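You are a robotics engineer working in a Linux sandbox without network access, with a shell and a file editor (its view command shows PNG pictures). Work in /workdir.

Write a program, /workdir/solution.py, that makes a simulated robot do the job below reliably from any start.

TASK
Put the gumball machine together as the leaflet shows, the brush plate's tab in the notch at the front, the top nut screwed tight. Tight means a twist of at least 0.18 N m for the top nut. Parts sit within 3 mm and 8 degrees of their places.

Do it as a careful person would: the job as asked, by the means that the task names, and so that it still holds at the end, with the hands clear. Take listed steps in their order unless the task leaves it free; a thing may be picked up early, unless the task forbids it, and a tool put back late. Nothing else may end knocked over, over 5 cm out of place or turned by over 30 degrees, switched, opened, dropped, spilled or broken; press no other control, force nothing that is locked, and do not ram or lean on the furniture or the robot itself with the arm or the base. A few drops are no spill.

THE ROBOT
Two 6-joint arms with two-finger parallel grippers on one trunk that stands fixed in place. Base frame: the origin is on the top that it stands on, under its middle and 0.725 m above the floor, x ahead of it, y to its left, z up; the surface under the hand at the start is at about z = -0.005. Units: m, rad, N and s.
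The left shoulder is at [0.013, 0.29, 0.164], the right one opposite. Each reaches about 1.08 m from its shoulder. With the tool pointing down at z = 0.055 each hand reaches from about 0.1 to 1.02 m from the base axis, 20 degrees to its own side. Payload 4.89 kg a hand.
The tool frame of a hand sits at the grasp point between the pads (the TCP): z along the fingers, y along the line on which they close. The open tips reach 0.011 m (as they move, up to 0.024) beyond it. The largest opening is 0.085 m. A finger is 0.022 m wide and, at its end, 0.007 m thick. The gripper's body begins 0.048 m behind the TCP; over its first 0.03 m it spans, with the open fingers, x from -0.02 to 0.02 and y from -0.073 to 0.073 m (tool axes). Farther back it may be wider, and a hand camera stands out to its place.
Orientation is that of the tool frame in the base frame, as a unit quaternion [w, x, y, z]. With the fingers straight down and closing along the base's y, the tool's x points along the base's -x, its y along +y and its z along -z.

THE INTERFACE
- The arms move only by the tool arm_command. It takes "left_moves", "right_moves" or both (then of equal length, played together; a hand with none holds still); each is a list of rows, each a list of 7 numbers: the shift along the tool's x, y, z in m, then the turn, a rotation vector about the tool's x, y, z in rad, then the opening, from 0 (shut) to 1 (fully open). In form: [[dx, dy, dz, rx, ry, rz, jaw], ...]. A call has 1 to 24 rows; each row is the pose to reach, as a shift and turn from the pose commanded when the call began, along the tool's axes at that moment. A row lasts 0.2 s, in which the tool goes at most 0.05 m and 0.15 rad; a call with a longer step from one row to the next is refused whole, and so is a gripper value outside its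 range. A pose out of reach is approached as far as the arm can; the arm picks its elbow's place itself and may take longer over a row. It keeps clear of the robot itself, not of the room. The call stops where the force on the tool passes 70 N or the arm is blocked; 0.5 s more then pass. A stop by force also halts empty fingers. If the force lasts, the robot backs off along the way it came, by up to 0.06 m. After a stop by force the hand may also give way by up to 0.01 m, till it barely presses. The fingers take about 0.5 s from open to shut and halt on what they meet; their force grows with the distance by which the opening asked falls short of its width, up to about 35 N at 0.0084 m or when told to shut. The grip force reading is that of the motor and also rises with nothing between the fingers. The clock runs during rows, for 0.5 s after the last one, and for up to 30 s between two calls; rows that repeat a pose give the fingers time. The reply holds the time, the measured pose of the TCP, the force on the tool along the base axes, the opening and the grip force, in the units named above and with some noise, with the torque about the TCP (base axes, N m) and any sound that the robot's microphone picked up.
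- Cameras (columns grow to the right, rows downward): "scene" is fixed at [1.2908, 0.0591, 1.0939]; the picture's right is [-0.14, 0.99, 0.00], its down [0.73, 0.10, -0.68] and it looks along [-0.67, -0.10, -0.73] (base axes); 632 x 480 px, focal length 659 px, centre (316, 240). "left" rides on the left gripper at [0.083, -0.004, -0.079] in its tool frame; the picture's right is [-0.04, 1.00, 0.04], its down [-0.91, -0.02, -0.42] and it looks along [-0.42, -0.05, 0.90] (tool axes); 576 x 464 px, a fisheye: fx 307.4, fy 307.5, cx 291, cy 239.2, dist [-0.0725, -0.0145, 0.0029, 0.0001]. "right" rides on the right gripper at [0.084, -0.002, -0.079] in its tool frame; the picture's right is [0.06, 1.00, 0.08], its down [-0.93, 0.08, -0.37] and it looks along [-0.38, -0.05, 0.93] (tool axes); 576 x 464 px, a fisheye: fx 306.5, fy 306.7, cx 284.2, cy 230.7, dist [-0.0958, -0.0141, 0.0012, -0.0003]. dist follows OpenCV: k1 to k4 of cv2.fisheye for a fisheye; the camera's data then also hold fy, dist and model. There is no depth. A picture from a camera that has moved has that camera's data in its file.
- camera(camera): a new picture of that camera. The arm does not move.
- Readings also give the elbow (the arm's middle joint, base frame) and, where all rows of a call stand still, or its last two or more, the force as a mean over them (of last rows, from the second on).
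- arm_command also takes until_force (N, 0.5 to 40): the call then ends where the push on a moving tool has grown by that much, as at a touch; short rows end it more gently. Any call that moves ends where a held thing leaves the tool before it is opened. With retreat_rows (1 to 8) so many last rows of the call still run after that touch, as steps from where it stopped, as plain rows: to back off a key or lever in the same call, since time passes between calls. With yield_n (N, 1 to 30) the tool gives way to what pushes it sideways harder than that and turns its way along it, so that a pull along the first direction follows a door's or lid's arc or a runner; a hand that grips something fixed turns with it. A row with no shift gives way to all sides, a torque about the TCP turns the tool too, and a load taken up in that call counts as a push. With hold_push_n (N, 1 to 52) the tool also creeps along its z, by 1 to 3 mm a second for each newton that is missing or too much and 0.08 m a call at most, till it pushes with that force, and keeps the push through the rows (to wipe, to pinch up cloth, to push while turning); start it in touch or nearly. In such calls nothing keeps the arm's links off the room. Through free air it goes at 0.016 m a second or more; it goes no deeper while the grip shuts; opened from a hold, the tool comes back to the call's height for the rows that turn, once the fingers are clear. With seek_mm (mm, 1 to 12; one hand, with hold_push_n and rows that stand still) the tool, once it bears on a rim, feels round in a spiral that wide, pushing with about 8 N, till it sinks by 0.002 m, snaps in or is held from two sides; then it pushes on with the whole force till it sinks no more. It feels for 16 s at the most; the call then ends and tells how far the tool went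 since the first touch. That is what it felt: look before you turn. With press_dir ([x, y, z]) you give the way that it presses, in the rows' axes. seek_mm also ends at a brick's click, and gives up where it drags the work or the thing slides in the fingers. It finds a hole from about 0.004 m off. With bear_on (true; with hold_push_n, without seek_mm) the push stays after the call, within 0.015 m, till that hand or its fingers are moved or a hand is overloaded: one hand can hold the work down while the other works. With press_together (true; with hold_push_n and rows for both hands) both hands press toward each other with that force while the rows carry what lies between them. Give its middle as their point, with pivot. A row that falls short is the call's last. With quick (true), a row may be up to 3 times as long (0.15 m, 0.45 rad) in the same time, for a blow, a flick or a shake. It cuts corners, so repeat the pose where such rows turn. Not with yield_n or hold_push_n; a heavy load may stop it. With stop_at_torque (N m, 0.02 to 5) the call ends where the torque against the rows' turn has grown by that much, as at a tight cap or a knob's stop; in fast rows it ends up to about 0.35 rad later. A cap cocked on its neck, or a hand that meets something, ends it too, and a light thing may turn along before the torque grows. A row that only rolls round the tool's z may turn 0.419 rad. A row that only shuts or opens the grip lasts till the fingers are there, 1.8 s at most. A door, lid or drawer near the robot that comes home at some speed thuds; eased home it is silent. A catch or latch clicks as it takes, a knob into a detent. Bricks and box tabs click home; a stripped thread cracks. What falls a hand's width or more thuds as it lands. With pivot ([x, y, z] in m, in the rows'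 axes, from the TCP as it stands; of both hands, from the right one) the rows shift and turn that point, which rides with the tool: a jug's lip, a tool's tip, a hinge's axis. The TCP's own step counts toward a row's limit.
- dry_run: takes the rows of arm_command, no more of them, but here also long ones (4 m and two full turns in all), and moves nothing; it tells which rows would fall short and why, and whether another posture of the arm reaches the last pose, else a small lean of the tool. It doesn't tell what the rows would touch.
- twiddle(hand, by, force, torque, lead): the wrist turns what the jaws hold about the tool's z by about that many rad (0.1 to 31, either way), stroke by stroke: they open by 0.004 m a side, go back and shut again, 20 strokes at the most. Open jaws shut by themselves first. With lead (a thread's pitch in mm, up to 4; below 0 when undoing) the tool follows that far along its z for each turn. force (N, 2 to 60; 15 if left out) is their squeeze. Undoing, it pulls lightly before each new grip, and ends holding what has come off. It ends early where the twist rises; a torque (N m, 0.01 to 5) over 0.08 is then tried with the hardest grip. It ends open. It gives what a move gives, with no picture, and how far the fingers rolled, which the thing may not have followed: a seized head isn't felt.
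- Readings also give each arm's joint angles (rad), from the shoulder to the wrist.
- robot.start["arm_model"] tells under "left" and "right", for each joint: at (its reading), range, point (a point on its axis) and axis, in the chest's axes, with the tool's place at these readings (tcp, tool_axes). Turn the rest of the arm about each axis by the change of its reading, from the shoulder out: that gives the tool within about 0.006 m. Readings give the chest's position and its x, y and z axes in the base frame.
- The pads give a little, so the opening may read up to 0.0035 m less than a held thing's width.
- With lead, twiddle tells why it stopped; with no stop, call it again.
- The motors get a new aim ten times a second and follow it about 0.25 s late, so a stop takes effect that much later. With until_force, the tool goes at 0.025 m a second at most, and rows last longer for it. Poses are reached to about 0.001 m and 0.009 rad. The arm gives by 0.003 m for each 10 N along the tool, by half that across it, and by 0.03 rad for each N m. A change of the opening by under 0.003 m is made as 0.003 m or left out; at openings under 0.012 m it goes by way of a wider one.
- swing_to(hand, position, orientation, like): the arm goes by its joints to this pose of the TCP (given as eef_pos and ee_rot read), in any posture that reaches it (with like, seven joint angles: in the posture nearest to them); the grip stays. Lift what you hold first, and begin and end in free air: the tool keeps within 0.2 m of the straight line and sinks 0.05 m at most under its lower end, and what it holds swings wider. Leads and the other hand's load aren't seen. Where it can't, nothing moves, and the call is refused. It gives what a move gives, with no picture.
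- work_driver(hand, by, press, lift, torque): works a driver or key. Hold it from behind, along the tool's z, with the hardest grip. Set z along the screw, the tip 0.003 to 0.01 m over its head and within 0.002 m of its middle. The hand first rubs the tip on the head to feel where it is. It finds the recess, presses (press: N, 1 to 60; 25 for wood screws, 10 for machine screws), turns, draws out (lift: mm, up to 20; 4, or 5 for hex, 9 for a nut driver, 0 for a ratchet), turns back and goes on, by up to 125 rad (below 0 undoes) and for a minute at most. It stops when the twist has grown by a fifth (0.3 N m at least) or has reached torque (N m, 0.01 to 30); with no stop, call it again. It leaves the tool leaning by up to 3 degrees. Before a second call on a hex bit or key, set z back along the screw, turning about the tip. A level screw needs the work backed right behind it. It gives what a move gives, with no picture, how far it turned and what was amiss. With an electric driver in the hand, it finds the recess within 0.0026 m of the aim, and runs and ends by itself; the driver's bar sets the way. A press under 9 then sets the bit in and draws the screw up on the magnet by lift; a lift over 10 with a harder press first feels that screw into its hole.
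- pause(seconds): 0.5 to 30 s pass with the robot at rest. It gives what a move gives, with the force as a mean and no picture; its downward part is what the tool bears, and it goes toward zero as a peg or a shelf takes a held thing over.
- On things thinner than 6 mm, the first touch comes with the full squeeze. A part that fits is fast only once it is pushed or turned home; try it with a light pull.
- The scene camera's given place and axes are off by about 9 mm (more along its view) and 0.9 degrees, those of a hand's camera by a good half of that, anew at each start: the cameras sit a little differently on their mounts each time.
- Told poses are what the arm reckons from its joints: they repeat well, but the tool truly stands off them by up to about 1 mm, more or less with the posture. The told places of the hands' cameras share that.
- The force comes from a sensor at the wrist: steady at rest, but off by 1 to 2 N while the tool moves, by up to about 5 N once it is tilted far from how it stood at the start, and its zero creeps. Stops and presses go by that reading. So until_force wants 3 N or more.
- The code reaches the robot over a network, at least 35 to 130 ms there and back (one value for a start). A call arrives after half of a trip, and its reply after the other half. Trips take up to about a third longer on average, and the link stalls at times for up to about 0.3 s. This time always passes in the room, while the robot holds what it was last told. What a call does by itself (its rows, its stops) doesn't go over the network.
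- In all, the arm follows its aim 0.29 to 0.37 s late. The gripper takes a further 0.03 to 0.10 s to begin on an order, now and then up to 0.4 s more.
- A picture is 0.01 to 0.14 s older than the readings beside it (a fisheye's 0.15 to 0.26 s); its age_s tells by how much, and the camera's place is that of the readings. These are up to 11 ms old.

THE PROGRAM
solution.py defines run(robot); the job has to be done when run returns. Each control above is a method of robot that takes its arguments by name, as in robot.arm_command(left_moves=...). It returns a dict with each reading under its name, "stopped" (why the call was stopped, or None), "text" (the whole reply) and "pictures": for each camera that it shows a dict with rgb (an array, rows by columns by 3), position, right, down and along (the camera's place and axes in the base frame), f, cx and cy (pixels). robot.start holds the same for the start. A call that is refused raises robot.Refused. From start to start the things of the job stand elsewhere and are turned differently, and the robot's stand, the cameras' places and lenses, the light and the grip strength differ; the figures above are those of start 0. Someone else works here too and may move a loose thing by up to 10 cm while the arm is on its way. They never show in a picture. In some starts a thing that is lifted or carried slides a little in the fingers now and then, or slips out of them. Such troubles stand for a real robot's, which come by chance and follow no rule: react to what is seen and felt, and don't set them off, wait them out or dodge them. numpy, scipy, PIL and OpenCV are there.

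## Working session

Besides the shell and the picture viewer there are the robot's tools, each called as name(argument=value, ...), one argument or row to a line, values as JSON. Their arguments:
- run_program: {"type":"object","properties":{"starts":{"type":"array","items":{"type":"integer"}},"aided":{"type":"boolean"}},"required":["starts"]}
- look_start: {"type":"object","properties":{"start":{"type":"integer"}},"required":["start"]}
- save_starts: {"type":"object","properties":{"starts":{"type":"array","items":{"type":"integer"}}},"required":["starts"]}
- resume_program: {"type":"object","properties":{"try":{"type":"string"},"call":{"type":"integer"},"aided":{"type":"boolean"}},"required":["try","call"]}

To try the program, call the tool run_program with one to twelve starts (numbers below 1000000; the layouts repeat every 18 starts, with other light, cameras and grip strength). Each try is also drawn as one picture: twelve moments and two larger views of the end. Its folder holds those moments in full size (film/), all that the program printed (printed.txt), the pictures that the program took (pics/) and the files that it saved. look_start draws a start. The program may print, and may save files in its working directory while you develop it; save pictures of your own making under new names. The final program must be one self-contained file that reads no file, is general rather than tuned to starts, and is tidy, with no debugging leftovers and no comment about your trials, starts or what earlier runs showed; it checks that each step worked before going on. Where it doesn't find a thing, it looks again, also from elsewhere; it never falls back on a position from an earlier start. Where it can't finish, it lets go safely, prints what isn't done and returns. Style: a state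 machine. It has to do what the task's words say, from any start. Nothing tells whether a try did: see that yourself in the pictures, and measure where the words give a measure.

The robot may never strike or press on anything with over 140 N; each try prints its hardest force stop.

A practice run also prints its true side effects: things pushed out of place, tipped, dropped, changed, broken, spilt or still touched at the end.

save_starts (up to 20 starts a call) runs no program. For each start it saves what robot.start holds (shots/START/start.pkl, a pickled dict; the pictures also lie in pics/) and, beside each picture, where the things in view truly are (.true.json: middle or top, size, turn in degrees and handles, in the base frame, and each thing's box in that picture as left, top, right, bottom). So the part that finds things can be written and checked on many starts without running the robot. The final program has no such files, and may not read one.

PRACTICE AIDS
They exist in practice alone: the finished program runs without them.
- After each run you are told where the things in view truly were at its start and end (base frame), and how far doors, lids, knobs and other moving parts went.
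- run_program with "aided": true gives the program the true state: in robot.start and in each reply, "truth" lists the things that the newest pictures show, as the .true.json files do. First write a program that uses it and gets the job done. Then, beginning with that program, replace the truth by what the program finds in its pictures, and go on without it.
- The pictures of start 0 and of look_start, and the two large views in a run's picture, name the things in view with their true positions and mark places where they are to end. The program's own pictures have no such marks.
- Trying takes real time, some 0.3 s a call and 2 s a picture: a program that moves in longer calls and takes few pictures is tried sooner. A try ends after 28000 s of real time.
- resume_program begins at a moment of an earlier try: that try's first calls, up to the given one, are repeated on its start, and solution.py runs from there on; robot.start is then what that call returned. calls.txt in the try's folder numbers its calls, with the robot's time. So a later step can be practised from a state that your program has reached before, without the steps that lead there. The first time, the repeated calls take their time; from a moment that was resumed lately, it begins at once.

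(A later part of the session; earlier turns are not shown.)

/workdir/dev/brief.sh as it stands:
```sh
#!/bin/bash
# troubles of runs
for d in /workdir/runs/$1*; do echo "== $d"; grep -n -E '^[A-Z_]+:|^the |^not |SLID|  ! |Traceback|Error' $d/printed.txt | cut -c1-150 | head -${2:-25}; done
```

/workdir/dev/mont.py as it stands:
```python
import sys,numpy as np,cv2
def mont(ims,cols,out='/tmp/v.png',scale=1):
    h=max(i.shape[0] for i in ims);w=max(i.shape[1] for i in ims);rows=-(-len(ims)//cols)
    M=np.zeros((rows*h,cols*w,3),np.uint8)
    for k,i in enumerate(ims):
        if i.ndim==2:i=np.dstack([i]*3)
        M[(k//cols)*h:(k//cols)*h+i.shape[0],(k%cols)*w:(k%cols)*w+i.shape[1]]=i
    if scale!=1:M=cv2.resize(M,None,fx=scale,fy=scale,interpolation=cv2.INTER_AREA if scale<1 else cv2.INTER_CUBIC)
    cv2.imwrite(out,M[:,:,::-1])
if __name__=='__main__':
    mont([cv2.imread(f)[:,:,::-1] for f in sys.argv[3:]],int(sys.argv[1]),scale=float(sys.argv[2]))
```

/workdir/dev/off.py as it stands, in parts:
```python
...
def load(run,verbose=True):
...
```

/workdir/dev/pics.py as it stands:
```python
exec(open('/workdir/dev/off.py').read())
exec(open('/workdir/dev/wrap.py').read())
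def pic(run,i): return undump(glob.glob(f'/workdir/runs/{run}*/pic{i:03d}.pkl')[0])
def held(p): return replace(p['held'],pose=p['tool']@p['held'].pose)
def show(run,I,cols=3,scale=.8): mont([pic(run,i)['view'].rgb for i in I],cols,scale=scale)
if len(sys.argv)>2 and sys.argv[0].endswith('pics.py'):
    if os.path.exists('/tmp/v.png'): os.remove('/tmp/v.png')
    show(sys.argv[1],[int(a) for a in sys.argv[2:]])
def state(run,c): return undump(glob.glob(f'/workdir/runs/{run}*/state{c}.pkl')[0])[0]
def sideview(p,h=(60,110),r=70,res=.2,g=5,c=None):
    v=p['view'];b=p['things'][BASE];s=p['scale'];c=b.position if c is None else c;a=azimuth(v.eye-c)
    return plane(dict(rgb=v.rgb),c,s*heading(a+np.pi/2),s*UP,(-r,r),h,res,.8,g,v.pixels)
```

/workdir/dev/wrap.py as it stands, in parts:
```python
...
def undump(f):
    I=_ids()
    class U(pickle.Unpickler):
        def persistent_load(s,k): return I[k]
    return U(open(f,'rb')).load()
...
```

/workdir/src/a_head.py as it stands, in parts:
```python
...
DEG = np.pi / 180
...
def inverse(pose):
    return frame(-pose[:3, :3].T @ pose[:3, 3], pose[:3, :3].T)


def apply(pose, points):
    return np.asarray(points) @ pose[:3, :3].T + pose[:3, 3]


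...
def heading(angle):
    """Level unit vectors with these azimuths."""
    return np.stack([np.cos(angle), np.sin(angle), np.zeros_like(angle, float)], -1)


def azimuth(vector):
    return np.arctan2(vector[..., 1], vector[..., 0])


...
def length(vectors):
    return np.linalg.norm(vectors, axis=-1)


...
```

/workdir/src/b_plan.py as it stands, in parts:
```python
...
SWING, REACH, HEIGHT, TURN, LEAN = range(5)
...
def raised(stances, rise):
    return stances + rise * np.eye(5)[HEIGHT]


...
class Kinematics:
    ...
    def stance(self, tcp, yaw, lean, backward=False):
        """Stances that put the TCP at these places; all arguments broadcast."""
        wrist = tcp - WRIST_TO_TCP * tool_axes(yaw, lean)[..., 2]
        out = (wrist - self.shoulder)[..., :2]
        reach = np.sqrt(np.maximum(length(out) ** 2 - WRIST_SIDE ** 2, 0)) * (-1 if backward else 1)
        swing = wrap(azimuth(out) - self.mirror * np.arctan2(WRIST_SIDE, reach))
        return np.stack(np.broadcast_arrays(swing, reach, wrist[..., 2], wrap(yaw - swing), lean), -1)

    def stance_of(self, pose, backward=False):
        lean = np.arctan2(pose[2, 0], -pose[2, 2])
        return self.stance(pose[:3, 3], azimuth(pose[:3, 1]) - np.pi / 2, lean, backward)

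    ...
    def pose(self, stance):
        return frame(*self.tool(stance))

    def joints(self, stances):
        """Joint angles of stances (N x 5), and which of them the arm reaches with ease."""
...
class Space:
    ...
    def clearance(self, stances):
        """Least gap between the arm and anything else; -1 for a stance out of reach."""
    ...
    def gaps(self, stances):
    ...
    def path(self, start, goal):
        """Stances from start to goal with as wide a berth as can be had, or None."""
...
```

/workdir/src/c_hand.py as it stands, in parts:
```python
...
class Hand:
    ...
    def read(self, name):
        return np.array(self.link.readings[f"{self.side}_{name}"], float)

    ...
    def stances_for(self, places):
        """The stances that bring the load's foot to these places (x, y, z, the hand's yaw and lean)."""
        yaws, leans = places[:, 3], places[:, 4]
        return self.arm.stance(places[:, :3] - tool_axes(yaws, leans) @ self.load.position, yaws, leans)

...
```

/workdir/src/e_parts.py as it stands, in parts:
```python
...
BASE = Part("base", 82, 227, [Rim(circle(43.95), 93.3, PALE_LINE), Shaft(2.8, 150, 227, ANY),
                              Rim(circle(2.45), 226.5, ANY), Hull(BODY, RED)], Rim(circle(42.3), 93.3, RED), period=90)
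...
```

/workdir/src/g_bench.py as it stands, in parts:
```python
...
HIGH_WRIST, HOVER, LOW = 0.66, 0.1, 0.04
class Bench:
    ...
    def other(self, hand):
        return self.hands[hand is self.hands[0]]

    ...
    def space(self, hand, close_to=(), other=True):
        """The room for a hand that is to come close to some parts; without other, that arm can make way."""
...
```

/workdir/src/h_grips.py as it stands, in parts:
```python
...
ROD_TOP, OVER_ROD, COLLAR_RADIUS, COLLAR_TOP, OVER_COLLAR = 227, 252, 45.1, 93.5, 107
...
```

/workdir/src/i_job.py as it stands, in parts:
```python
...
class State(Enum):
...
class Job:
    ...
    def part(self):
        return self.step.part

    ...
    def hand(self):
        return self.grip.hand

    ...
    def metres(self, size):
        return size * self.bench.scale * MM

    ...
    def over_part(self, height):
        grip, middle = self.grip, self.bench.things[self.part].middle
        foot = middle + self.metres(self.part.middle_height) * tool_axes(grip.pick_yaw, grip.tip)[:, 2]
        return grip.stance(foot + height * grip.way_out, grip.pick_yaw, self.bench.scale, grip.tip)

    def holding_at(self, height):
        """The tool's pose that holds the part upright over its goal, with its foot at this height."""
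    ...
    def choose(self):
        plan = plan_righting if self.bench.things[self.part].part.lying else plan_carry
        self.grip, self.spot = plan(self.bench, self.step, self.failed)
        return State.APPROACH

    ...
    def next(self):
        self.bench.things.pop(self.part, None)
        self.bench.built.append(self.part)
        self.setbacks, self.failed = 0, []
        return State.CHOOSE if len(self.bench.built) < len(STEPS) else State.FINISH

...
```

View /tmp/v.png

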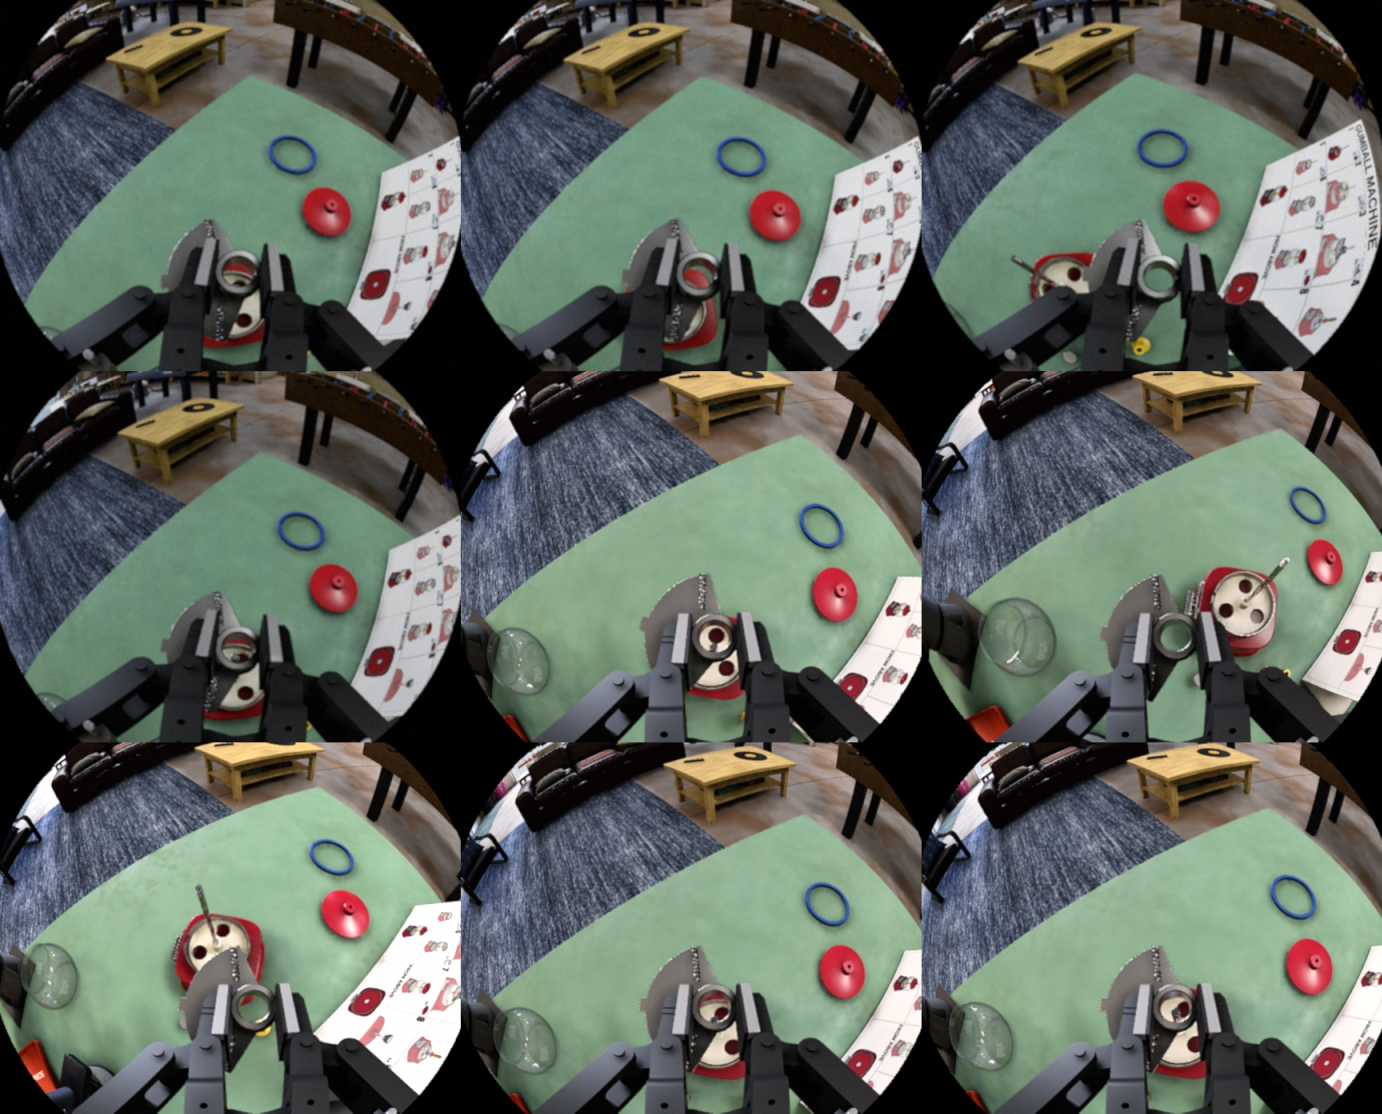

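```bash
cd /workdir && cat > /tmp/t1.py <<'E'
import sys;sys.argv=['x']
exec(open('/workdir/dev/pics.py').read())
for d in sorted(glob.glob('/workdir/runs/0[23]*')):
    fs=sorted(glob.glob(d+'/pic*.pkl'))
    rows={}
    for f in fs:
        try: p=undump(f)
        except Exception as e: break
        if not isinstance(p,dict) or not p.get('held'): continue
        h=p['held']
        try:
            w=p['readings'][p['side']+'_width']/p['scale']*1e3
        except Exception: continue
        y=inverse(h.pose)[:3,1]
        rows.setdefault(h.part.name,[]).append('%.0f/%.1f'%((azimuth(y)/DEG)%180,w))
    if rows: print(os.path.basename(d))
    for k in ('candy wheel','brush plate','rod sleeve','lid','top nut'):
        if k in rows: print('   ',k,' '.join(rows[k]))
E
python /tmp/t1.py
```

```text
020_start1
    lid 67/24.0 67/24.0 67/24.0 67/24.0 67/24.0 67/24.0 67/24.0 67/24.0 67/22.5 67/35.3
    top nut 22/24.0 22/24.0 22/24.0 22/24.0 22/24.0 22/24.0 22/24.0 22/24.0 22/24.0
021_start1
022_start1
023_start1
024_start1
    lid 68/24.0 68/24.0 68/24.0 68/24.0 68/24.0 68/24.0 68/24.0 68/24.0 68/24.0 68/35.6
    top nut 23/24.0 23/24.0 23/24.0 23/24.0 23/24.0 23/24.0 23/24.0 23/24.0 23/24.0
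025_start1
    top nut 23/35.6 23/35.6 23/35.6 23/35.6 23/35.6
026_start1
    top nut 23/35.6 23/35.6 23/35.6 23/35.6 23/36.0 23/35.6 23/35.6 23/35.6 23/35.6 23/35.6 23/35.6
030_start0
    candy wheel 17/14.1 18/14.1 18/14.1 18/14.1 18/14.1 18/14.1
    brush plate 167/24.2
030_start4
    candy wheel 172/14.8 172/14.8 134/14.4 135/14.4 135/14.4 135/14.4 135/14.4 135/14.4
    brush plate 138/23.9
031_start0
    brush plate 167/24.2 167/24.2 167/24.2 167/24.2 167/24.2
    rod sleeve 135/13.8 135/13.8 135/13.8 135/13.8 135/13.8 135/13.8
033_start0
033_start2
033_start3
033_start5
033_start7
034_start1
034_start22
034_start7
035_start0
    candy wheel 16/14.2 16/14.2 16/14.2 17/14.2 17/14.2 17/14.2 17/14.2
    brush plate 166/24.2 166/24.2 167/24.2 169/23.3 169/22.9 169/22.9 168/22.9 169/22.9 168/22.9 168/22.9 168/22.9 168/22.9 168/22.9 12/24.2 12/24.2 12/24.2 13/23.3 13/23.3 13/23.3 13/23.3 13/22.9 12/22.9 12/22.9 12/22.9 12/22.9
035_start10
    candy wheel 53/13.9 52/13.9 52/13.9 64/14.7 63/14.7 63/14.3 62/14.3 62/14.3 62/14.3 59/14.3
    brush plate 33/23.4 35/23.4 35/23.4 173/23.7 2/23.4 2/23.4 2/23.0 1/23.0 1/23.0
035_start4
    candy wheel 58/14.4 58/14.4 58/14.4 66/14.8 65/14.8 65/14.8 65/14.8 65/14.8 65/14.8 65/14.8
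    brush plate 138/23.9 139/23.9 139/23.9 139/23.9 139/23.9 139/23.9 139/23.9
    rod sleeve 98/14.0 98/14.0 98/14.0 98/14.0 98/14.0 98/14.0 98/14.0
    lid 120/22.4 120/22.4 120/22.4 120/22.4 120/22.4 120/22.4 120/22.4
    top nut 60/23.9 60/23.9 60/23.9 104/24.3 104/24.3 104/24.3 104/24.3 104/24.3 104/24.3 104/24.3
035_start8
    candy wheel 106/14.4 103/14.4 103/14.0 103/14.0 103/14.0 103/14.0 103/14.0
    brush plate 169/24.1 169/24.1 169/24.1 169/24.1 169/24.1 169/24.1 169/24.1
    rod sleeve 105/13.6 105/13.6 105/13.6 105/13.6 105/13.6 105/13.6 105/13.6
    lid 105/24.1 105/24.1 105/24.1 105/24.1 105/24.1 105/24.1 105/24.1
    top nut 83/24.1 83/24.1 83/24.1 83/24.1 83/24.1 83/24.1 83/24.1
```

```bash
cd /workdir && cat dev/off.py | head -40; dev/brief.sh 035 40; grep -h route runs/035*/printed.txt | cut -c1-170
```

```text
import pickle,sys,glob,time,os;sys.path.insert(0,'/workdir/dev')
from mont import *
for f in sorted(glob.glob('/workdir/src/*.py')): exec(compile(open(f).read(),f,'exec'))
np.set_printoptions(precision=4,suppress=True,linewidth=170)
def toolpose(p,h=None):
    r=p['readings'];h=h or p['cam'];return frame(r[h+'_eef_pos'],Rotation.from_quat(np.roll(r[h+'_ee_rot'],-1)).as_matrix())
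def load(run,verbose=True):
    D=pickle.load(open(glob.glob(f'/workdir/runs/{run}*/log.pkl')[0],'rb'))
    D['lens']={c:Lens(p) for c,p in D['start']['pictures'].items() if c!='scene'}
    D['V']=[View(p,D['lens'][p['cam']]) if p['cam']!='scene' else None for p in D['log']]
    for cam in('left','right'):
        I=[i for i,p in enumerate(D['log']) if p['cam']==cam and p['tag'] in('start','around')];V=[D['V'][i] for i in I]
        for v in V: v.clear[cv2.blur(v.rgb.max(2),(5,5))<35]=0
        n=calibrate_aim(V);m=calibrate_place(V,inverse(toolpose(D['log'][I[0]]))@V[0].told,D['log'][I[1]]['readings'][cam+'_width'])
        c=V[0].lens.correction
        if verbose: print(cam,n,m,c[:3,3]*1e3,rotation_vector(c[:3,:3])/DEG)
    return D
from cam0 import plane
def side(D,i,c,ur,vr,res,g=5,gam=.8):
    v=D['V'][i];c=np.array(c,float);a=azimuth(v.eye-c)
    print(i,'elev %.0f dist %.3f'%(np.degrees(np.arcsin(unit(v.eye-c)[2])),length(v.eye-c)))
    return plane(D['log'][i],c,heading(a+np.pi/2),UP,ur,vr,res,gam,g,v.pixels)
def top(D,i,c,a,r,res,g=5,gam=.8):
    return plane(D['log'][i],c,heading(np.array(a)),heading(np.array(a+np.pi/2)),(-r,r),(-r,r),res,gam,g,D['V'][i].pixels)
def crop(v,c,r,K):
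    u=v.pixels(np.array(c));return cv2.resize(cv2.getRectSubPix(v.rgb,(2*r,2*r),tuple(map(float,np.rint(u)+.5))),None,fx=K,fy=K,interpolation=cv2.INTER_CUBIC)
def cached(run):
    """load with calibration cached"""
    d=glob.glob(f'/workdir/runs/{run}*/log.pkl')[0];f=d.replace('log.pkl','cal.pkl')
    if not os.path.exists(f):
        D=load(run);pickle.dump({c:l.correction for c,l in D['lens'].items()},open(f,'wb'));return D
    D=pickle.load(open(d,'rb'));D['lens']={c:Lens(p) for c,p in D['start']['pictures'].items() if c!='scene'}
    for c,m in pickle.load(open(f,'rb')).items():
        if c!='scene': D['lens'][c].correction=m
    D['V']=[View(p,D['lens'][p['cam']]) if p['cam']!='scene' else None for p in D['log']];return D
AROUND=[os.path.basename(d) for d in sorted(glob.glob('/workdir/runs/009_*')+glob.glob('/workdir/runs/010_*'))]
import json,re
TRUTH=json.load(open('/workdir/dev/truth.json'))
def truth(run): return TRUTH[str(int(re.search(r'start(\d+)',glob.glob(f'/workdir/runs/{run}*')[0])[1])%18)]
def true_scale(run): return truth(run)['globe']['size'][0]/.134
== /workdir/runs/035_start0
37:    SLID pic 27 agree 0.65 free 0.68 slide [-1.2 -0.2  1.3] turn [-2.5 -1.3 -0.6] true-est [ 0. -1.  2.] yaw -0
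39:    SLID pic 30 agree 0.43 free 0.48 slide [ 0.   0.4 -4.1] turn [ 0.1 -0.  -0.1] true-est [ 5. -0. -2.] yaw -10
82:LOWER: the brush plate does not go down to its seat
130:LOWER: the brush plate does not go down to its seat
134:    SLID pic 37 agree 0.51 free 0.53 slide [-1.1 -0.8 -3.1] turn [-0.6  5.2  1.9] true-est [-3. -4. -3.] yaw -11
152:    SLID pic 46 agree 0.67 free 0.68 slide [ 0.7 -0.4 -0.7] turn [-1.9 -3.3 -2.3] true-est [ 2. -2.  0.] yaw 0
212:LOWER: the brush plate does not go down to its seat
260:LOWER: the brush plate does not go down to its seat
263:SET_DOWN: no free way for the left arm
266:SET_DOWN: no free way for the left arm
269:SET_DOWN: no free way for the left arm
272:SET_DOWN: no free way for the left arm
275:SET_DOWN: no free way for the left arm
278:SET_DOWN: no free way for the left arm
281:not fitted: brush plate, rod sleeve, gasket, globe, lid, top nut
== /workdir/runs/035_start10
12:    SLID pic 17 agree 0.69 free 0.99 slide [-7.1 -0.  10.1] turn [ 0.  -0.4  0.3] true-est [-0.  3.  1.] yaw -1
27:    SLID pic 25 agree 0.91 free 0.93 slide [ 0.   0.3 -0.3] turn [ 2.8  0.  -2.3] true-est [-0.  0.  2.] yaw 0
57:    ! 125 stopped in row 1 (left hand): the held thing left the tool; the commanded pose is now the measured one
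58:GRASP: the brush plate slipped out of the fingers
80:    SLID pic 46 agree 0.64 free 0.65 slide [-3.8  0.6  3.5] turn [1.6 1.7 0.3] true-est [-2.  1.  4.] yaw 1
82:AIM: the machine is not where it was
86:    ! 169 stopped in row 7 (left hand): the held thing left the tool; the commanded pose is now the measured one
87:SET_DOWN: the brush plate slipped out of the fingers
109:SEEK: not found: brush plate
132:SEEK: not found: brush plate
155:SEEK: not found: brush plate
178:SEEK: not found: brush plate
201:SEEK: not found: brush plate
205:not fitted: brush plate, rod sleeve, gasket, globe, lid, top nut
== /workdir/runs/035_start4
110:    SLID pic 60 agree 0.80 free 0.84 slide [-0.5  1.   1.6] turn [-0. -1. -0.] true-est [ 0. -1. -0.]
218:    ! 386 stopped: it turns too hard, or the strokes slip, at about 0.27 N m
226:the gumball machine is put together
== /workdir/runs/035_start8
5:APPROACH: no free way for the left arm
109:APPROACH: no free way for the left arm
119:APPROACH: no free way for the left arm
142:AIM: the gasket sits badly in the fingers
146:    SLID pic 62 agree 0.73 free 0.78 slide [0.  1.6 0.9] turn [0. 0. 0.] true-est [ 1. -2.  1.]
165:APPROACH: no free way for the left arm
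279:the gumball machine is put together
    route planner
    route planner
    route planner
    route planner
    route planner
    route planner
    route [[0.7, -0.02, 0.04, 0.66], [0.83, -0.04, 0.04, 1.9], [0.83, -0.04, 0.04, 1.9]]
    route planner
    route planner
    route planner
    route planner
    route planner
    route [[0.49, -0.26, 0.04, -3.0], [0.49, -0.26, 0.03, -3.67], [0.49, -0.26, 0.26, -3.67], [0.63, -0.25, 0.26, -3.67]]
    route [[0.7, -0.65, 0.03, 1.44], [0.7, -0.65, 0.1, 1.44], [0.86, -0.07, 0.1, 2.09], [0.86, -0.07, 0.03, 2.09], [0.86, -0.07, 0.03, 2.09]]
    route planner
    route [[0.54, 0.04, 0.04, -0.39], [0.57, -0.06, 0.03, -0.92], [0.57, -0.06, 0.26, -0.92], [0.63, -0.25, 0.26, -0.92]]
    route planner
    route [[0.69, -0.06, 0.03, -0.53], [0.7, 0.03, 0.03, -0.39], [0.7, 0.03, 0.03, -0.39]]
    route [[0.7, 0.03, 0.03, 0.39], [0.7, 0.03, 0.15, 0.39], [0.73, -0.16, 0.15, 0.0], [0.73, -0.16, 0.26, 0.0], [0.63, -0.25, 0.26, 0.0]]
    route planner
    route planner
    route [[0.26, 0.85, 0.03, 0.26], [0.26, 0.6, 0.03, 0.13], [0.26, 0.6, 0.25, 0.13], [0.26, 0.47, 0.25, 0.13]]
    route planner
    route planner
    route planner
    route [[0.16, 0.15, 0.03, -1.05], [0.16, 0.15, 0.06, -1.05], [0.32, 0.3, 0.06, 0.52], [0.32, 0.3, 0.25, 0.52], [0.26, 0.48, 0.25, 0.52]]
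    route planner
    route [[0.34, 0.24, 0.03, -0.13], [0.34, 0.24, 0.15, -0.13], [0.39, 0.47, 0.15, 0.39], [0.39, 0.47, 0.25, 0.39], [0.26, 0.47, 0.25, 0.92]]
```

```bash
cd /workdir && cat > dev/t_route.py <<'E'
import sys;A=sys.argv[1:];sys.argv=['x']
exec(open('/workdir/dev/pics.py').read())
import re
def carries(run):
    for l in open(glob.glob(f'/workdir/runs/{run}*/printed.txt')[0]):
        m=re.match(r'\[call (\d+) .*\] \d CARRY',l)
        if m: yield int(m[1])
for run in A:
  for c in carries(run):
    j=state(run,c);b=j.bench;hand=j.hand;goal=j.holding_at(OVER_ROD);keep_off=j.metres(BASE.radius+j.part.radius+30)
    ends = hand.stance(), hand.arm.stance_of(goal)
    first, last = (np.array([*apply(hand.arm.pose(end), hand.load.position), end[SWING] + end[TURN], end[LEAN]]) for end in ends)
    keep_off = min(keep_off, length((first - last)[:2]))
    sp=b.space(hand,other=False)
    beside = (last[:3] + keep_off * heading(azimuth(first - last)))[:2]
    level,yaw,lean=b.table+LOW,last[3],last[4]
    route = np.array([first, (*beside, level, yaw, lean),(*beside, last[2], yaw, lean), last])
    st=hand.stances_for(np.concatenate([np.linspace(*leg, 6) for leg in itertools.pairwise(route)]))
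    g=sp.gaps(st)
    print(run,c,j.part.name,'turn',(st[[0,-1],TURN]/DEG).round(),(sp.clearance(st)*1e3).round().astype(int),g.argmin(1),sp.load_from)
E
python dev/t_route.py 035_start0 035_start4 035_start8 035_start10
```

```text
035_start0 44 candy wheel turn [ 2. -3.] [36 36 36 36 36 31 31 38 67 89 82 76 76 79 50 24 12 17] [61 61 61 61 61 59 59 59 59 46 46 46 46 59 59 59 59 61] 57
035_start0 77 brush plate turn [ 14. 117.] [   25    26    25    15 -1000 -1000 -1000 -1000 -1000 -1000 -1000 -1000 -1000 -1000    43    17     7    15] [63 63 62 42 42 36 36 61 33 33 47 47 47 61 61 61 61 57] 57
035_start0 285 brush plate turn [ 88. -92.] [ 27  27  17   0 -25   7   7  32  53  53  64  82  82  70  44  18   7  15] [63 64 50 45 45 49 49 61 47 47 49 48 48 49 61 61 61 57] 57
035_start4 64 candy wheel turn [ -15. -118.] [ 35  -6 -12   8 -47 -77 -77 -68 -55 -35  10  55  55  57  49  23  12  18] [62 39 45 49 33 37 37 35 34 36 36 36 36 36 63 63 63 62] 57
035_start4 100 brush plate turn [ 107. -129.] [    8 -1000 -1000 -1000 -1000   -33   -33     4    19    32    49    70    70    55    47    19     7    16] [14 13 64 38 45 33 33 33 42 42 45 45 45 45 63 63 63 64] 57
035_start4 135 rod sleeve turn [-116. -167.] [ 28  28  28  28  28  28  28  35  67 100 104 108 108  83  59  36  18  14] [59 59 59 59 59 59 59 57 57 56 58 57 57 57 57 57 57 57] 57
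035_start4 191 gasket turn [ -86. -115.] [ 25  17   9  20  25  25  25  33  59  89 102 108 108  74  40  10   2  20] [61 39 39 39 60 33 33 62 62 47 47 62 62 62 62 62 62 60] 57
035_start4 241 globe turn [-41. -41.] [ 28  28  28  28  28  19  19  37  57  92 101 110 110  81  50  24   8   5] [62 62 62 62 62 42 42 45 45 45 64 10 10 64 64 64 64 63] 57
035_start4 272 lid turn [ 41. -33.] [37 37 32 28 26 25 25 31 37 40 43 44 44 49 46 20 13 26] [59 60 10 10  9  9  9  9  9  9  9  9  9  9 60 60 60 60] 57
035_start4 362 top nut turn [-3. -4.] [ 33  33  23  11  11 -13 -13 -13 -13  15  34  67  67  56  47  27  15  10] [57 57 33 33 33 48 48 48 50 52 56 56 56 57 56 56 57 57] 57
035_start8 58 candy wheel turn [-29.  -1.] [36 36 36 36 36 30 30 37 57 62 62 57 57 62 48 23 12 17] [63 63 63 63 63 63 63 63  7  7 46 46 46 46 63 63 63 63] 57
035_start8 136 brush plate turn [-5.  1.] [ 30  17   8  -2 -14 -21 -21 -20 -43 -74 -34 -15 -15  -4  12  17   7  15] [49 49 49 34 45 45 45 41 58 58 58 58 58 58 58 63 63 61] 57
035_start8 169 rod sleeve turn [-54. -27.] [37 37 37 19 22 29 29 36 60 64 59 54 54 54 55 36 18 13] [57 57 57 57 57 57 57 57 50 46 46 46 46 46 46 57 57 57] 57
035_start8 233 gasket turn [-67.  28.] [26 26 26 21 16 14 14 19 19 19 19 19 19 33 39 10  2 20] [63 63 63  8 56 56 56  7  4  4  4  4  4  4 61 61 61 63] 57
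035_start8 299 gasket turn [-59. -67.] [   25 -1000 -1000 -1000 -1000 -1000 -1000 -1000 -1000 -1000 -1000   -46   -46   -19 -1000 -1000 -1000    20] [64 63 36 37 40 33 33 37 36 36 22 22 22 21 57 57 57 63] 57
035_start8 350 globe turn [-4. -5.] [ 29  29  29  28  27   4   4 -14 -18  -5  20  39  39  43  49  24   8   5] [61 61 61 61 59 59 59 59 59 59 59 59 59 59 57 57 57 62] 57
035_start8 382 lid turn [-36. -26.] [37 37 37 37 37 31 31 38 44 44 49 56 56 56 46 21 13 25] [59 59 59 59 59 63 63 63 63 63 63 46 46 63 63 63 63 59] 57
035_start8 427 top nut turn [ 1. -2.] [34 32 30 31 12 -4 -4 -4 -4 19 36 67 67 55 31  1 -6  6] [57 33 33 49 49 49 49 49 49 51 55 55 55 57 21 21 21 22] 57
035_start10 70 candy wheel turn [  89. -164.] [   35 -1000 -1000 -1000   -23 -1000 -1000 -1000 -1000 -1000 -1000 -1000 -1000 -1000 -1000 -1000 -1000    19] [62 62 62 36 38 33 33 33 47 47 47 49 49 49 57 57 57 62] 57
035_start10 157 brush plate turn [ 77. -94.] [   29 -1000 -1000 -1000 -1000   -35   -35   -35   -20    15    36    68    68    52    49    19     7    17] [57 57 57 36 36 40 40 40 41 42 45 45 45 45 45 63 63 57] 57
```

```bash
cd /workdir && for s in 4 8 10; do echo == $s; awk '/LOWER$/{p=1;printf "\n%s: ",$0} /(RELEASE|SCREW|RETRY|RECOVER)$/{p=0} p&&/feel True/{printf "%s ",$4}' runs/035_start$s/printed.txt; echo; done; grep -E "^\[|grip" runs/035_start8/printed.txt | sed -n '1,14p'; sed -n 100,170p runs/035_start8/printed.txt | cut -c1-160
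```

```text
== 4

[call 74 t 158 real 171] 0 LOWER: 70.8 
[call 111 t 240 real 255] 1 LOWER: 81.1 
[call 144 t 296 real 318] 2 LOWER: 99.0 
[call 200 t 402 real 428] 3 LOWER: 89.6 
[call 250 t 504 real 549] 4 LOWER: 81.6 
[call 281 t 555 real 609] 5 LOWER: 197.0 195.9 194.8 195.7 195.8 196.0 194.2 193.3 196.2 196.2 196.1 196.2 196.2 196.1 196.1 192.7 193.9 194.0 194.4 189.7 
[call 371 t 682 real 831] 6 LOWER: 224.0 
== 8

[call 67 t 174 real 172] 0 LOWER: 202.6 128.9 129.6 126.9 127.8 127.5 128.3 126.3 128.6 117.8 118.9 118.9 119.1 118.6 120.1 109.5 111.1 110.1 110.8 110.3 107.0 107.8 105.6 70.7 
[call 145 t 291 real 304] 1 LOWER: 81.3 
[call 178 t 352 real 365] 2 LOWER: 106.5 105.8 98.6 
[call 308 t 782 real 865] 3 LOWER: 91.4 
[call 360 t 896 real 983] 4 LOWER: 81.3 
[call 391 t 948 real 1042] 5 LOWER: 195.2 196.0 194.7 195.8 192.4 191.9 190.7 189.2 
[call 436 t 1018 real 1170] 6 LOWER: 222.2 
== 10

[call 81 t 197 real 205] 0 LOWER: 70.2 
[call 0 t 0 real 0] 0 SURVEY
[call 35 t 100 real 101] 0 CHOOSE
    grip left (56, 6) 0 yaws 158 406 room 37 
[call 35 t 100 real 101] 0 APPROACH
[call 35 t 100 real 105] 0 RECOVER
[call 35 t 100 real 105] 0 SEEK
[call 46 t 140 real 135] 0 CHOOSE
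    grip left (56, 6) 0 yaws 45 414 room 30 
[call 46 t 140 real 135] 0 APPROACH
[call 50 t 147 real 141] 0 GRASP
[call 58 t 157 real 151] 0 CARRY
[call 60 t 165 real 159] 0 AIM
[call 67 t 174 real 172] 0 LOWER
[call 118 t 246 real 258] 0 RELEASE
    feel True h 105.8 df [ 1.5 -1.7  1.5]
    feel True h 98.6 df [-1.  -2.8  2.3]
[call 188 t 374 real 400] 2 RELEASE
[call 191 t 379 real 405] 2 INSPECT
    fit rod sleeve pic 46 agree 0.69 seen 1.00 shift [ 0.5 -0.4  0. ] yaw 0.0 true-est [-0.  0.  1.]
[call 193 t 380 real 407] 2 NEXT
[call 193 t 380 real 407] 3 CHOOSE
    grip left (56, 2) 1 yaws 172 420 room 44 
[call 193 t 380 real 407] 3 APPROACH
APPROACH: no free way for the left arm
[call 193 t 380 real 410] 3 RECOVER
[call 193 t 380 real 410] 3 SEEK
    fit base pic 48 agree 0.76 seen 1.96 shift [ 0.9 -0.4  0. ] yaw -1.1 true-est [0. 1. 1.] yaw 1
    find gasket pic 48 ('1.00', 0.0, array([ 0.1597,  0.8444, -0.0066]), array([0., 0., 1.]), 'true-est [-1.  2.  1.]')
    find gasket pic 48 ('1.00', 0.0, array([ 0.1597,  0.8444, -0.0066]), array([0., 0., 1.]), 'true-est [-1.  2.  1.]')
    find gasket pic 50 ('1.00', 0.0, array([ 0.1586,  0.8463, -0.0066]), array([0., 0., 1.]), 'true-est [ 0. -0.  1.]')
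[call 206 t 423 real 445] 3 CHOOSE
    grip left (56, 2) -1 yaws 225 360 room 49 
[call 206 t 423 real 445] 3 APPROACH
APPROACH: no free way for the left arm
[call 206 t 423 real 448] 3 RECOVER
[call 206 t 423 real 448] 3 SEEK
    fit base pic 52 agree 0.69 seen 1.90 shift [-0.6  0.6  0. ] yaw 0.5 true-est [ 1. -0.  1.] yaw 0
    find gasket pic 52 False
    fit gasket pic 52 agree 0.14 seen 2.00 shift [-7.3 -3.8 -9.2] yaw -0.0 true-est [-98. 376. -77.]
    fit gasket pic 52 agree 0.14 seen 2.00 shift [ 0.1  0.  -0.2] yaw -0.0 true-est [-98. 376. -77.]
    find gasket pic 52 False
    find gasket pic 53 False
    find gasket pic 54 ('1.00', 0.0, array([ 0.1596,  0.8469, -0.0066]), array([0., 0., 1.]), 'true-est [-1. -1.  1.]')
    find gasket pic 56 ('0.98', 0.0, array([ 0.1587,  0.8462, -0.0066]), array([0., 0., 1.]), 'true-est [ 0. -0.  1.]')
[call 221 t 509 real 556] 3 CHOOSE
    grip left (56, 2) -1 yaws 0 105 room 32 
[call 221 t 509 real 556] 3 APPROACH
    fit gasket pic 57 agree 0.99 seen 0.60 shift [-0.7 -0.2  0. ] yaw 0.0 true-est [ 1. -0.  1.]
    fit gasket pic 58 agree 0.99 seen 0.72 shift [0.3 0.3 0. ] yaw 0.0 true-est [ 1. -0.  1.]
[call 225 t 514 real 561] 3 GRASP
    fit gasket pic 59 agree 0.91 seen 0.68 shift [0.3 0.7 0. ] yaw 0.0 true-est [ 0. -0.  1.]
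    hold pic 60 agree 0.77 free 0.78 slide [ 0.  -0.2 -0.7] turn [-0. -0.  0.] true-est [ 0. -1.  1.]
[call 233 t 524 real 571] 3 CARRY
    route planner
[call 235 t 533 real 583] 3 AIM
    hold pic 61 agree 0.77 free 0.00 slide [0. 0. 0.] turn [0. 0. 0.] true-est [-0.  1.  1.]
AIM: the gasket sits badly in the fingers
[call 236 t 533 real 584] 3 RECOVER
[call 236 t 533 real 584] 3 SET_DOWN
    route planner
    SLID pic 62 agree 0.73 free 0.78 slide [0.  1.6 0.9] turn [0. 0. 0.] true-est [ 1. -2.  1.]
    feel True h 0.3 df [ 0.5 -0.6  0.6]
[call 244 t 554 real 608] 3 SEEK
    fit base pic 64 agree 0.75 seen 1.68 shift [ 0.1 -0.   0. ] yaw -0.6 true-est [ 1. -0.  1.] yaw 1
    find gasket pic 64 False
    fit gasket pic 64 agree 0.08 seen 1.50 shift [-4.2  5.3  7.6] yaw -0.1 true-est [-100.  367.  -80.]
    fit gasket pic 64 agree 0.08 seen 1.49 shift [ 0.2 -0.2 -0.2] yaw -0.1 true-est [-101.  367.  -79.]
    find gasket pic 64 False
    find gasket pic 65 False
    find gasket pic 66 False
    find gasket pic 67 False
    find gasket pic 68 False
    find gasket pic 69 False
    find gasket pic 70 False
    find gasket pic 71 ('0.83', 0.0, array([ 0.1606,  0.8463, -0.0066]), array([0., 0., 1.]), 'true-est [-1. -0.  1.]')
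    find gasket pic 73 ('1.00', 0.0, array([ 0.1598,  0.846 , -0.0066]), array([0., 0., 1.]), 'true-est [0. 0. 1.]')
[call 272 t 662 real 720] 3 CHOOSE
    grip left (56, 2) 1 yaws 195 390 room 38 
[call 272 t 662 real 720] 3 APPROACH
APPROACH: no free way for the left arm
[call 272 t 662 real 724] 3 RECOVER
[call 272 t 662 real 724] 3 SEEK
    fit base pic 75 agree 0.68 seen 1.90 shift [0.2 0.2 0. ] yaw 0.7 true-est [ 1. -0.  1.] yaw 0
    find gasket pic 75 False
    fit gasket pic 75 agree 0.09 seen 2.00 shift [-3.8 -6.5 -3.5] yaw 0.0 true-est [-101.  379.  -83.]
```

```bash
cd /workdir && sed -n 24,56p runs/035_start8/printed.txt | cut -c1-160; sed -n '/4 LOWER/,/6 CHOOSE/p' runs/035_start8/printed.txt | cut -c1-160;  sed -n '/4 LOWER/,/6 CHOOSE/p' runs/035_start4/printed.txt | cut -c1-160; ls runs/035_start8 | grep -v -E '^(pic|state)[0-9]'
```

```text
    fit base pic 23 agree 0.80 seen 1.11 shift [-0.3 -0.6 -0.3] yaw -0.4 true-est [0. 0. 1.] yaw 1
    hold pic 24 agree 0.65 free 0.65 slide [-0.  -0.2  0.3] turn [ 0.1  0.  -0.1] true-est [1. 0. 1.] yaw -1
[call 67 t 174 real 172] 0 LOWER
    hold pic 25 agree 0.70 free 0.71 slide [-0.  -0.1  0.1] turn [-0.1  0.   0.1] true-est [1. 0. 0.] yaw 0
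    feel True h 202.6 df [ 0.  -0.4  1. ]
    feel False h 159.3 df [-1.2  0.8 -0.1]
    feel True h 128.9 df [ 0.4  0.  -0.6]
    feel True h 129.6 df [-0.7  0.4  1.6]
    feel True h 126.9 df [ 4.7 -1.2  1.9]
    feel True h 127.8 df [-0.7  0.9 -0.5]
    feel True h 127.5 df [1.3 0.6 0.2]
    feel True h 128.3 df [ 4.  -0.6  1.1]
    feel True h 126.3 df [ 3.1 -1.8  0.3]
    feel True h 128.6 df [ 5.1 -0.6  1.6]
    feel True h 117.8 df [ 3.  -1.  -3.5]
    feel True h 118.9 df [-0.3 -1.3  1.8]
    feel True h 118.9 df [1.1 0.2 0.7]
    feel True h 119.1 df [1.7 1.9 0.8]
    feel True h 118.6 df [ 4.4 -0.1  1.4]
    feel True h 120.1 df [4.6 0.1 1.9]
    feel True h 109.5 df [ 0.   0.6 -3.3]
    feel True h 111.1 df [ 2.3 -0.2  1.3]
    feel True h 110.1 df [ 2.1 -1.6  0.3]
    feel True h 110.8 df [1.3 1.6 0.3]
    feel True h 110.3 df [ 5.1 -1.5  1. ]
    feel True h 107.0 df [ 2.8 -1.8  1.5]
    feel True h 107.8 df [ 4.2 -2.9  0.6]
    feel True h 105.6 df [ 4.2 -1.4  2.4]
    feel True h 70.7 df [2.1 0.1 0.6]
[call 118 t 246 real 258] 0 RELEASE
[call 121 t 252 real 262] 0 INSPECT
    fit candy wheel pic 26 agree 0.95 seen 1.00 shift [ 0.8 -0.4  0. ] yaw 1.9 true-est [0. 1. 1.] yaw -0
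[call 123 t 253 real 264] 0 NEXT
[call 360 t 896 real 983] 4 LOWER
    hold pic 98 agree 0.63 free 0.62 slide [ 0.1 -0.2  0.4] turn [-0.2 -0.1 -0.2] true-est [1. 0. 2.]
    feel True h 81.3 df [ 0.4 -0.5 -0.4]
[call 365 t 909 real 998] 4 RELEASE
[call 368 t 913 real 1002] 4 INSPECT
    fit globe pic 99 agree 0.49 seen 0.83 shift [1.  1.2 0. ] yaw 0.0 true-est [1. 1. 2.]
[call 370 t 915 real 1004] 4 NEXT
[call 370 t 915 real 1004] 5 CHOOSE
    grip left (35, -1) 0 yaws 15 368 room 34 
[call 370 t 915 real 1004] 5 APPROACH
    fit lid pic 100 agree 1.00 seen 1.00 shift [-0.6  0.1  0. ] yaw 0.0 true-est [-0.  1.  0.]
    fit lid pic 101 agree 1.00 seen 1.00 shift [0.  0.6 0. ] yaw 0.0 true-est [-0.  0.  0.]
[call 374 t 921 real 1010] 5 GRASP
    fit lid pic 102 agree 0.93 seen 0.76 shift [-0.1  0.   0. ] yaw 0.0 true-est [-0.  0.  0.]
    hold pic 103 agree 0.71 free 0.72 slide [-0.  -0.3 -0.2] turn [-0.  0.  0.] true-est [1. 0. 0.]
[call 382 t 931 real 1020] 5 CARRY
    route planner
[call 384 t 940 real 1030] 5 AIM
    hold pic 104 agree 0.65 free 0.73 slide [0.  0.1 0.7] turn [-0. -0.  0.] true-est [0. 0. 1.]
    fit base pic 106 agree 0.65 seen 1.33 shift [-0.1  0.4 -0.7] yaw 0.7 true-est [1. 0. 1.] yaw -0
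    hold pic 107 agree 0.66 free 0.73 slide [-0.   0.3 -0. ] turn [-0.  0. -0.] true-est [0. 0. 1.]
[call 391 t 948 real 1042] 5 LOWER
    hold pic 108 agree 0.67 free 0.69 slide [-0.  -0.4 -0.3] turn [-0. -0.  0.] true-est [ 0. -0.  0.]
    feel True h 195.2 df [ 0.7 -0.3 -0.8]
    feel True h 196.0 df [-0.9 -0.2 -0.4]
    feel True h 194.7 df [0.1 0.5 0. ]
    feel True h 195.8 df [1.6 0.1 0.1]
    feel True h 192.4 df [ 0.  -0.4  0. ]
    feel True h 191.9 df [ 2.5 -2.3  1.1]
    feel True h 190.7 df [1.6 1.9 2.1]
    feel True h 189.2 df [-0.7  3.2  1.7]
[call 409 t 973 real 1112] 5 RELEASE
[call 412 t 977 real 1118] 5 INSPECT
    fit lid pic 109 agree 0.78 seen 1.00 shift [0.2 0.5 0. ] yaw 0.0 true-est [-0.  0.  1.]
[call 414 t 979 real 1120] 5 NEXT
[call 414 t 979 real 1120] 6 CHOOSE
[call 250 t 504 real 549] 4 LOWER
    hold pic 71 agree 0.42 free 0.50 slide [-0.5  0.3 -1.1] turn [0.6 0.9 0.6] true-est [-0.  1. -0.]
    feel True h 81.6 df [-0.8 -0.4  2.2]
[call 255 t 516 real 563] 4 RELEASE
[call 258 t 520 real 567] 4 INSPECT
    fit globe pic 72 agree 0.51 seen 0.85 shift [-1.4  0.3  0. ] yaw 0.0 true-est [-1.  0.  3.]
[call 260 t 521 real 569] 4 NEXT
[call 260 t 521 real 569] 5 CHOOSE
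    grip right (35, -1) 0 yaws 30 322 room 38 
[call 260 t 521 real 569] 5 APPROACH
    fit lid pic 73 agree 1.00 seen 1.00 shift [ 0.6 -0.8  0. ] yaw 0.0 true-est [-0. -0. -1.]
    fit lid pic 74 agree 1.00 seen 1.00 shift [0.3 0.3 0. ] yaw 0.0 true-est [-1. -1. -1.]
[call 264 t 528 real 575] 5 GRASP
    fit lid pic 75 agree 1.00 seen 0.77 shift [ 0.1 -0.1  0. ] yaw 0.0 true-est [-1. -0. -1.]
    hold pic 76 agree 0.98 free 0.98 slide [ 0.  -0.   0.1] turn [ 0.  0. -0.] true-est [-1. -0. -1.]
[call 272 t 537 real 584] 5 CARRY
    route planner
[call 274 t 546 real 595] 5 AIM
    hold pic 77 agree 0.68 free 0.72 slide [ 0.  -0.3 -0.2] turn [-0.  0.  0.] true-est [-1.  1. -1.]
    fit base pic 79 agree 0.66 seen 1.20 shift [ 0.3  0.2 -0.3] yaw 0.9 true-est [-1.  1. -1.] yaw -1
    hold pic 80 agree 0.68 free 0.74 slide [-0.  0. -0.] turn [-0. -0.  0.] true-est [-0.  1. -1.]
[call 281 t 555 real 609] 5 LOWER
    hold pic 81 agree 0.70 free 0.75 slide [-0.   0.2 -0.1] turn [-0. -0.  0.] true-est [-1.  0. -1.]
    feel True h 197.0 df [-0.4  0.3  0.3]
    feel True h 195.9 df [0.1 0.1 0.4]
    feel True h 194.8 df [ 0.4  0.4 -0.9]
    feel True h 195.7 df [ 2.   1.3 -0.7]
    feel True h 195.8 df [1.6 1.4 0.7]
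    feel True h 196.0 df [1.6 2.3 2. ]
    feel True h 194.2 df [ 0.1 -0.1  1.4]
    feel True h 193.3 df [ 1.1 -0.5 -0.7]
    feel True h 196.2 df [ 3.6 -0.1  2.3]
    feel True h 196.2 df [0.4 1.9 1.1]
    feel True h 196.1 df [ 2.4  0.4 -0.8]
    feel True h 196.2 df [ 2.  -2.2 -0.6]
    feel True h 196.2 df [-0.8 -0.2  2.6]
    feel True h 196.1 df [1.3 3.1 2. ]
    feel True h 196.1 df [0.4 3.3 2. ]
    feel True h 192.7 df [ 0.2  3.7 -0.4]
    feel True h 193.9 df [-1.5  2.7  1.3]
    feel True h 194.0 df [-0.3  1.4  1. ]
    feel True h 194.4 df [-2.   0.2  0.2]
    feel True h 189.7 df [-2.3  2.9 -0.8]
[call 323 t 604 real 756] 5 RELEASE
[call 326 t 608 real 762] 5 INSPECT
    fit lid pic 82 agree 0.66 seen 1.00 shift [-0.3  1.1  0. ] yaw 0.0 true-est [-1.  0.  1.]
[call 328 t 610 real 764] 5 NEXT
[call 328 t 610 real 764] 6 CHOOSE
calls.txt
film
film.png
pics
printed.txt
replies.txt
solution.py
```

```bash
cd /workdir && for r in 035_start4 035_start8 033_start0 033_start2 033_start3 033_start5 033_start7; do echo == $r; sed -n '/3 PRESS/,/4 CHOOSE/p' runs/$r/printed.txt | cut -c1-160; done; sed -n '/6 LOWER/,$p' runs/035_start8/printed.txt | cut -c1-200
```

```text
== 035_start4
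[call 208 t 417 real 449] 3 PRESS
    feel False h 89.8 df [ 0.2 -0.6  2.4]
    feel False h 84.0 df [ 2.5 -0.9  7.2]
    feel False h 79.2 df [-3.9 -0.8 16.8]
    feel True h 79.5 df [ 0.4 -0.6  1.6]
[call 227 t 469 real 509] 3 INSPECT
    fit gasket pic 62 agree 0.57 seen 1.00 shift [-0.1  0.9  0. ] yaw 0.0 true-est [ 1. -1.  2.]
[call 229 t 471 real 511] 3 NEXT
[call 229 t 471 real 511] 4 CHOOSE
== 035_start8
[call 316 t 798 real 883] 3 PRESS
    feel False h 90.1 df [ 0.8 -0.5  1. ]
    feel False h 82.5 df [0.9 0.1 7.4]
    feel True h 80.4 df [-0.2 -0.6  1.4]
    feel True h 80.2 df [-0.6  1.   0.7]
[call 335 t 851 real 936] 3 INSPECT
    fit gasket pic 89 agree 0.56 seen 1.00 shift [0.3 1.  0. ] yaw 0.0 true-est [-0. -1.  3.]
[call 337 t 853 real 938] 3 NEXT
[call 337 t 853 real 938] 4 CHOOSE
== 033_start0
== 033_start2
== 033_start3
== 033_start5
== 033_start7
[call 436 t 1018 real 1170] 6 LOWER
    hold pic 118 agree 0.67 free 0.66 slide [0.  0.1 0.3] turn [ 0.  0. -0.] true-est [-0. -0.  1.]
    feel True h 222.2 df [-0.2  0.4  0.8]
[call 440 t 1023 real 1177] 6 SCREW
    feel True h 221.4 df [-3.1  1.  -3.6]
[call 445 t 1037 real 1221] 6 TIGHTEN
    twiddle 0.28 14.992 None
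    twiddle 0.28 14.992 None
    twiddle 0.28 5.969 the twist at the wrist rose to the torque asked for
    twiddle 0.28 4.206 the twist at the wrist rose to the torque asked for
[call 454 t 1254 real 1663] 6 INSPECT
    fit top nut pic 119 agree 0.77 seen 1.00 shift [-0.4 -0.5  0. ] yaw 0.0 true-est [-0. -0.  1.]
[call 456 t 1256 real 1665] 6 NEXT
[call 456 t 1256 real 1665] 7 FINISH
the gumball machine is put together
```

```bash
cd /workdir && cat > /tmp/t2.py <<'E'
import sys;sys.argv=['x']
exec(open('/workdir/dev/pics.py').read())
for c in (35,193,206,272):
    j=state('035_start8',c);b=j.bench
    if j.state is State.NEXT: j.next()
    j.choose();hand=j.hand;g=j.grip
    goal=j.over_part(HOVER);sp=b.space(hand,[j.part])
    D=np.array([1/DEG,1,1,1/DEG,1/DEG])
    print(c,j.part.name,hand.side,g.hold,g.pick_yaw/DEG,'start',hand.stance()*D,sp.clearance(hand.stance()),'goal',goal*D,sp.clearance(goal),sp.gaps(goal[None]).argmin(),hand.arm.joints(goal[None]), 'other',b.other(hand).stance()*D)
    t=time.time();p=sp.path(hand.stance(),goal);print(p and np.array(p)*D,time.time()-t)
    print([ (sp.clearance(raised(goal,r))*1e3).round() for r in (0,.02,.05,.1,.2,.3)])
E
python /tmp/t2.py; python dev/pics.py 035_start8 60 61 62 98 99 108
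```

```text
35 candy wheel left (56, 6) 157.5 start [ 32.2649   0.257    0.5162 132.8034   0.0838] 0.07020928049775876 goal [130.8884   0.2948   0.2599  26.6116  56.    ] 0.022082929043727578 55 (array([[-2.2844, -0.1729,  2.4119,  1.3146,  1.1903,  0.2732]]), array([ True])) other [ 74.3574   0.1997   0.6578 147.2237  -0.1329]
None 3.512819766998291
[np.float64(22.0), np.float64(15.0), np.float64(11.0), np.float64(26.0), np.float64(22.0), np.float64(24.0)]
193 gasket left (56, 2) 172.49999999999997 start [ 34.8226   0.3143   0.4814 -27.4837  31.3762] 0.034700226390476936 goal [125.0592   0.3968   0.2493  47.4408  56.    ] 0.04360001184461087 7 (array([[-2.1827,  0.0924,  2.2278,  1.5334,  0.9139,  0.547 ]]), array([ True])) other [ 74.3574   0.1997   0.6578 147.2237  -0.1329]
None 3.0925960540771484
[np.float64(44.0), np.float64(41.0), np.float64(38.0), np.float64(33.0), np.float64(28.0), np.float64(28.0)]
206 gasket left (56, 2) 224.99999999999997 start [  79.8077    0.4008    0.405  -109.8006   25.1925] 0.05259113185457546 goal [130.0222   0.2963   0.2493  94.9778  56.    ] 0.05223658749895115 7 (array([[-2.2693,  0.0565,  2.6277,  2.8122,  0.599 ,  1.7253]]), array([ True])) other [ 74.3722   0.1993   0.6598 147.5713   0.016 ]
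None 3.0330100059509277
[np.float64(52.0), np.float64(46.0), np.float64(38.0), np.float64(28.0), np.float64(17.0), np.float64(14.0)]
272 gasket left (56, 2) 195.0 start [  79.6713    0.4042    0.4049 -109.1535   25.2315] 0.052404146801722375 goal [129.5699   0.3058   0.2493  65.4301  56.    ] 0.03786281354887051 7 (array([[-2.2614, -0.116 ,  2.4982,  1.8298,  0.7167,  0.8854]]), array([ True])) other [ 89.3382   0.2      0.6599 147.4806  -0.0082]
None 3.03359317779541
[np.float64(38.0), np.float64(34.0), np.float64(29.0), np.float64(23.0), np.float64(18.0), np.float64(18.0)]
```

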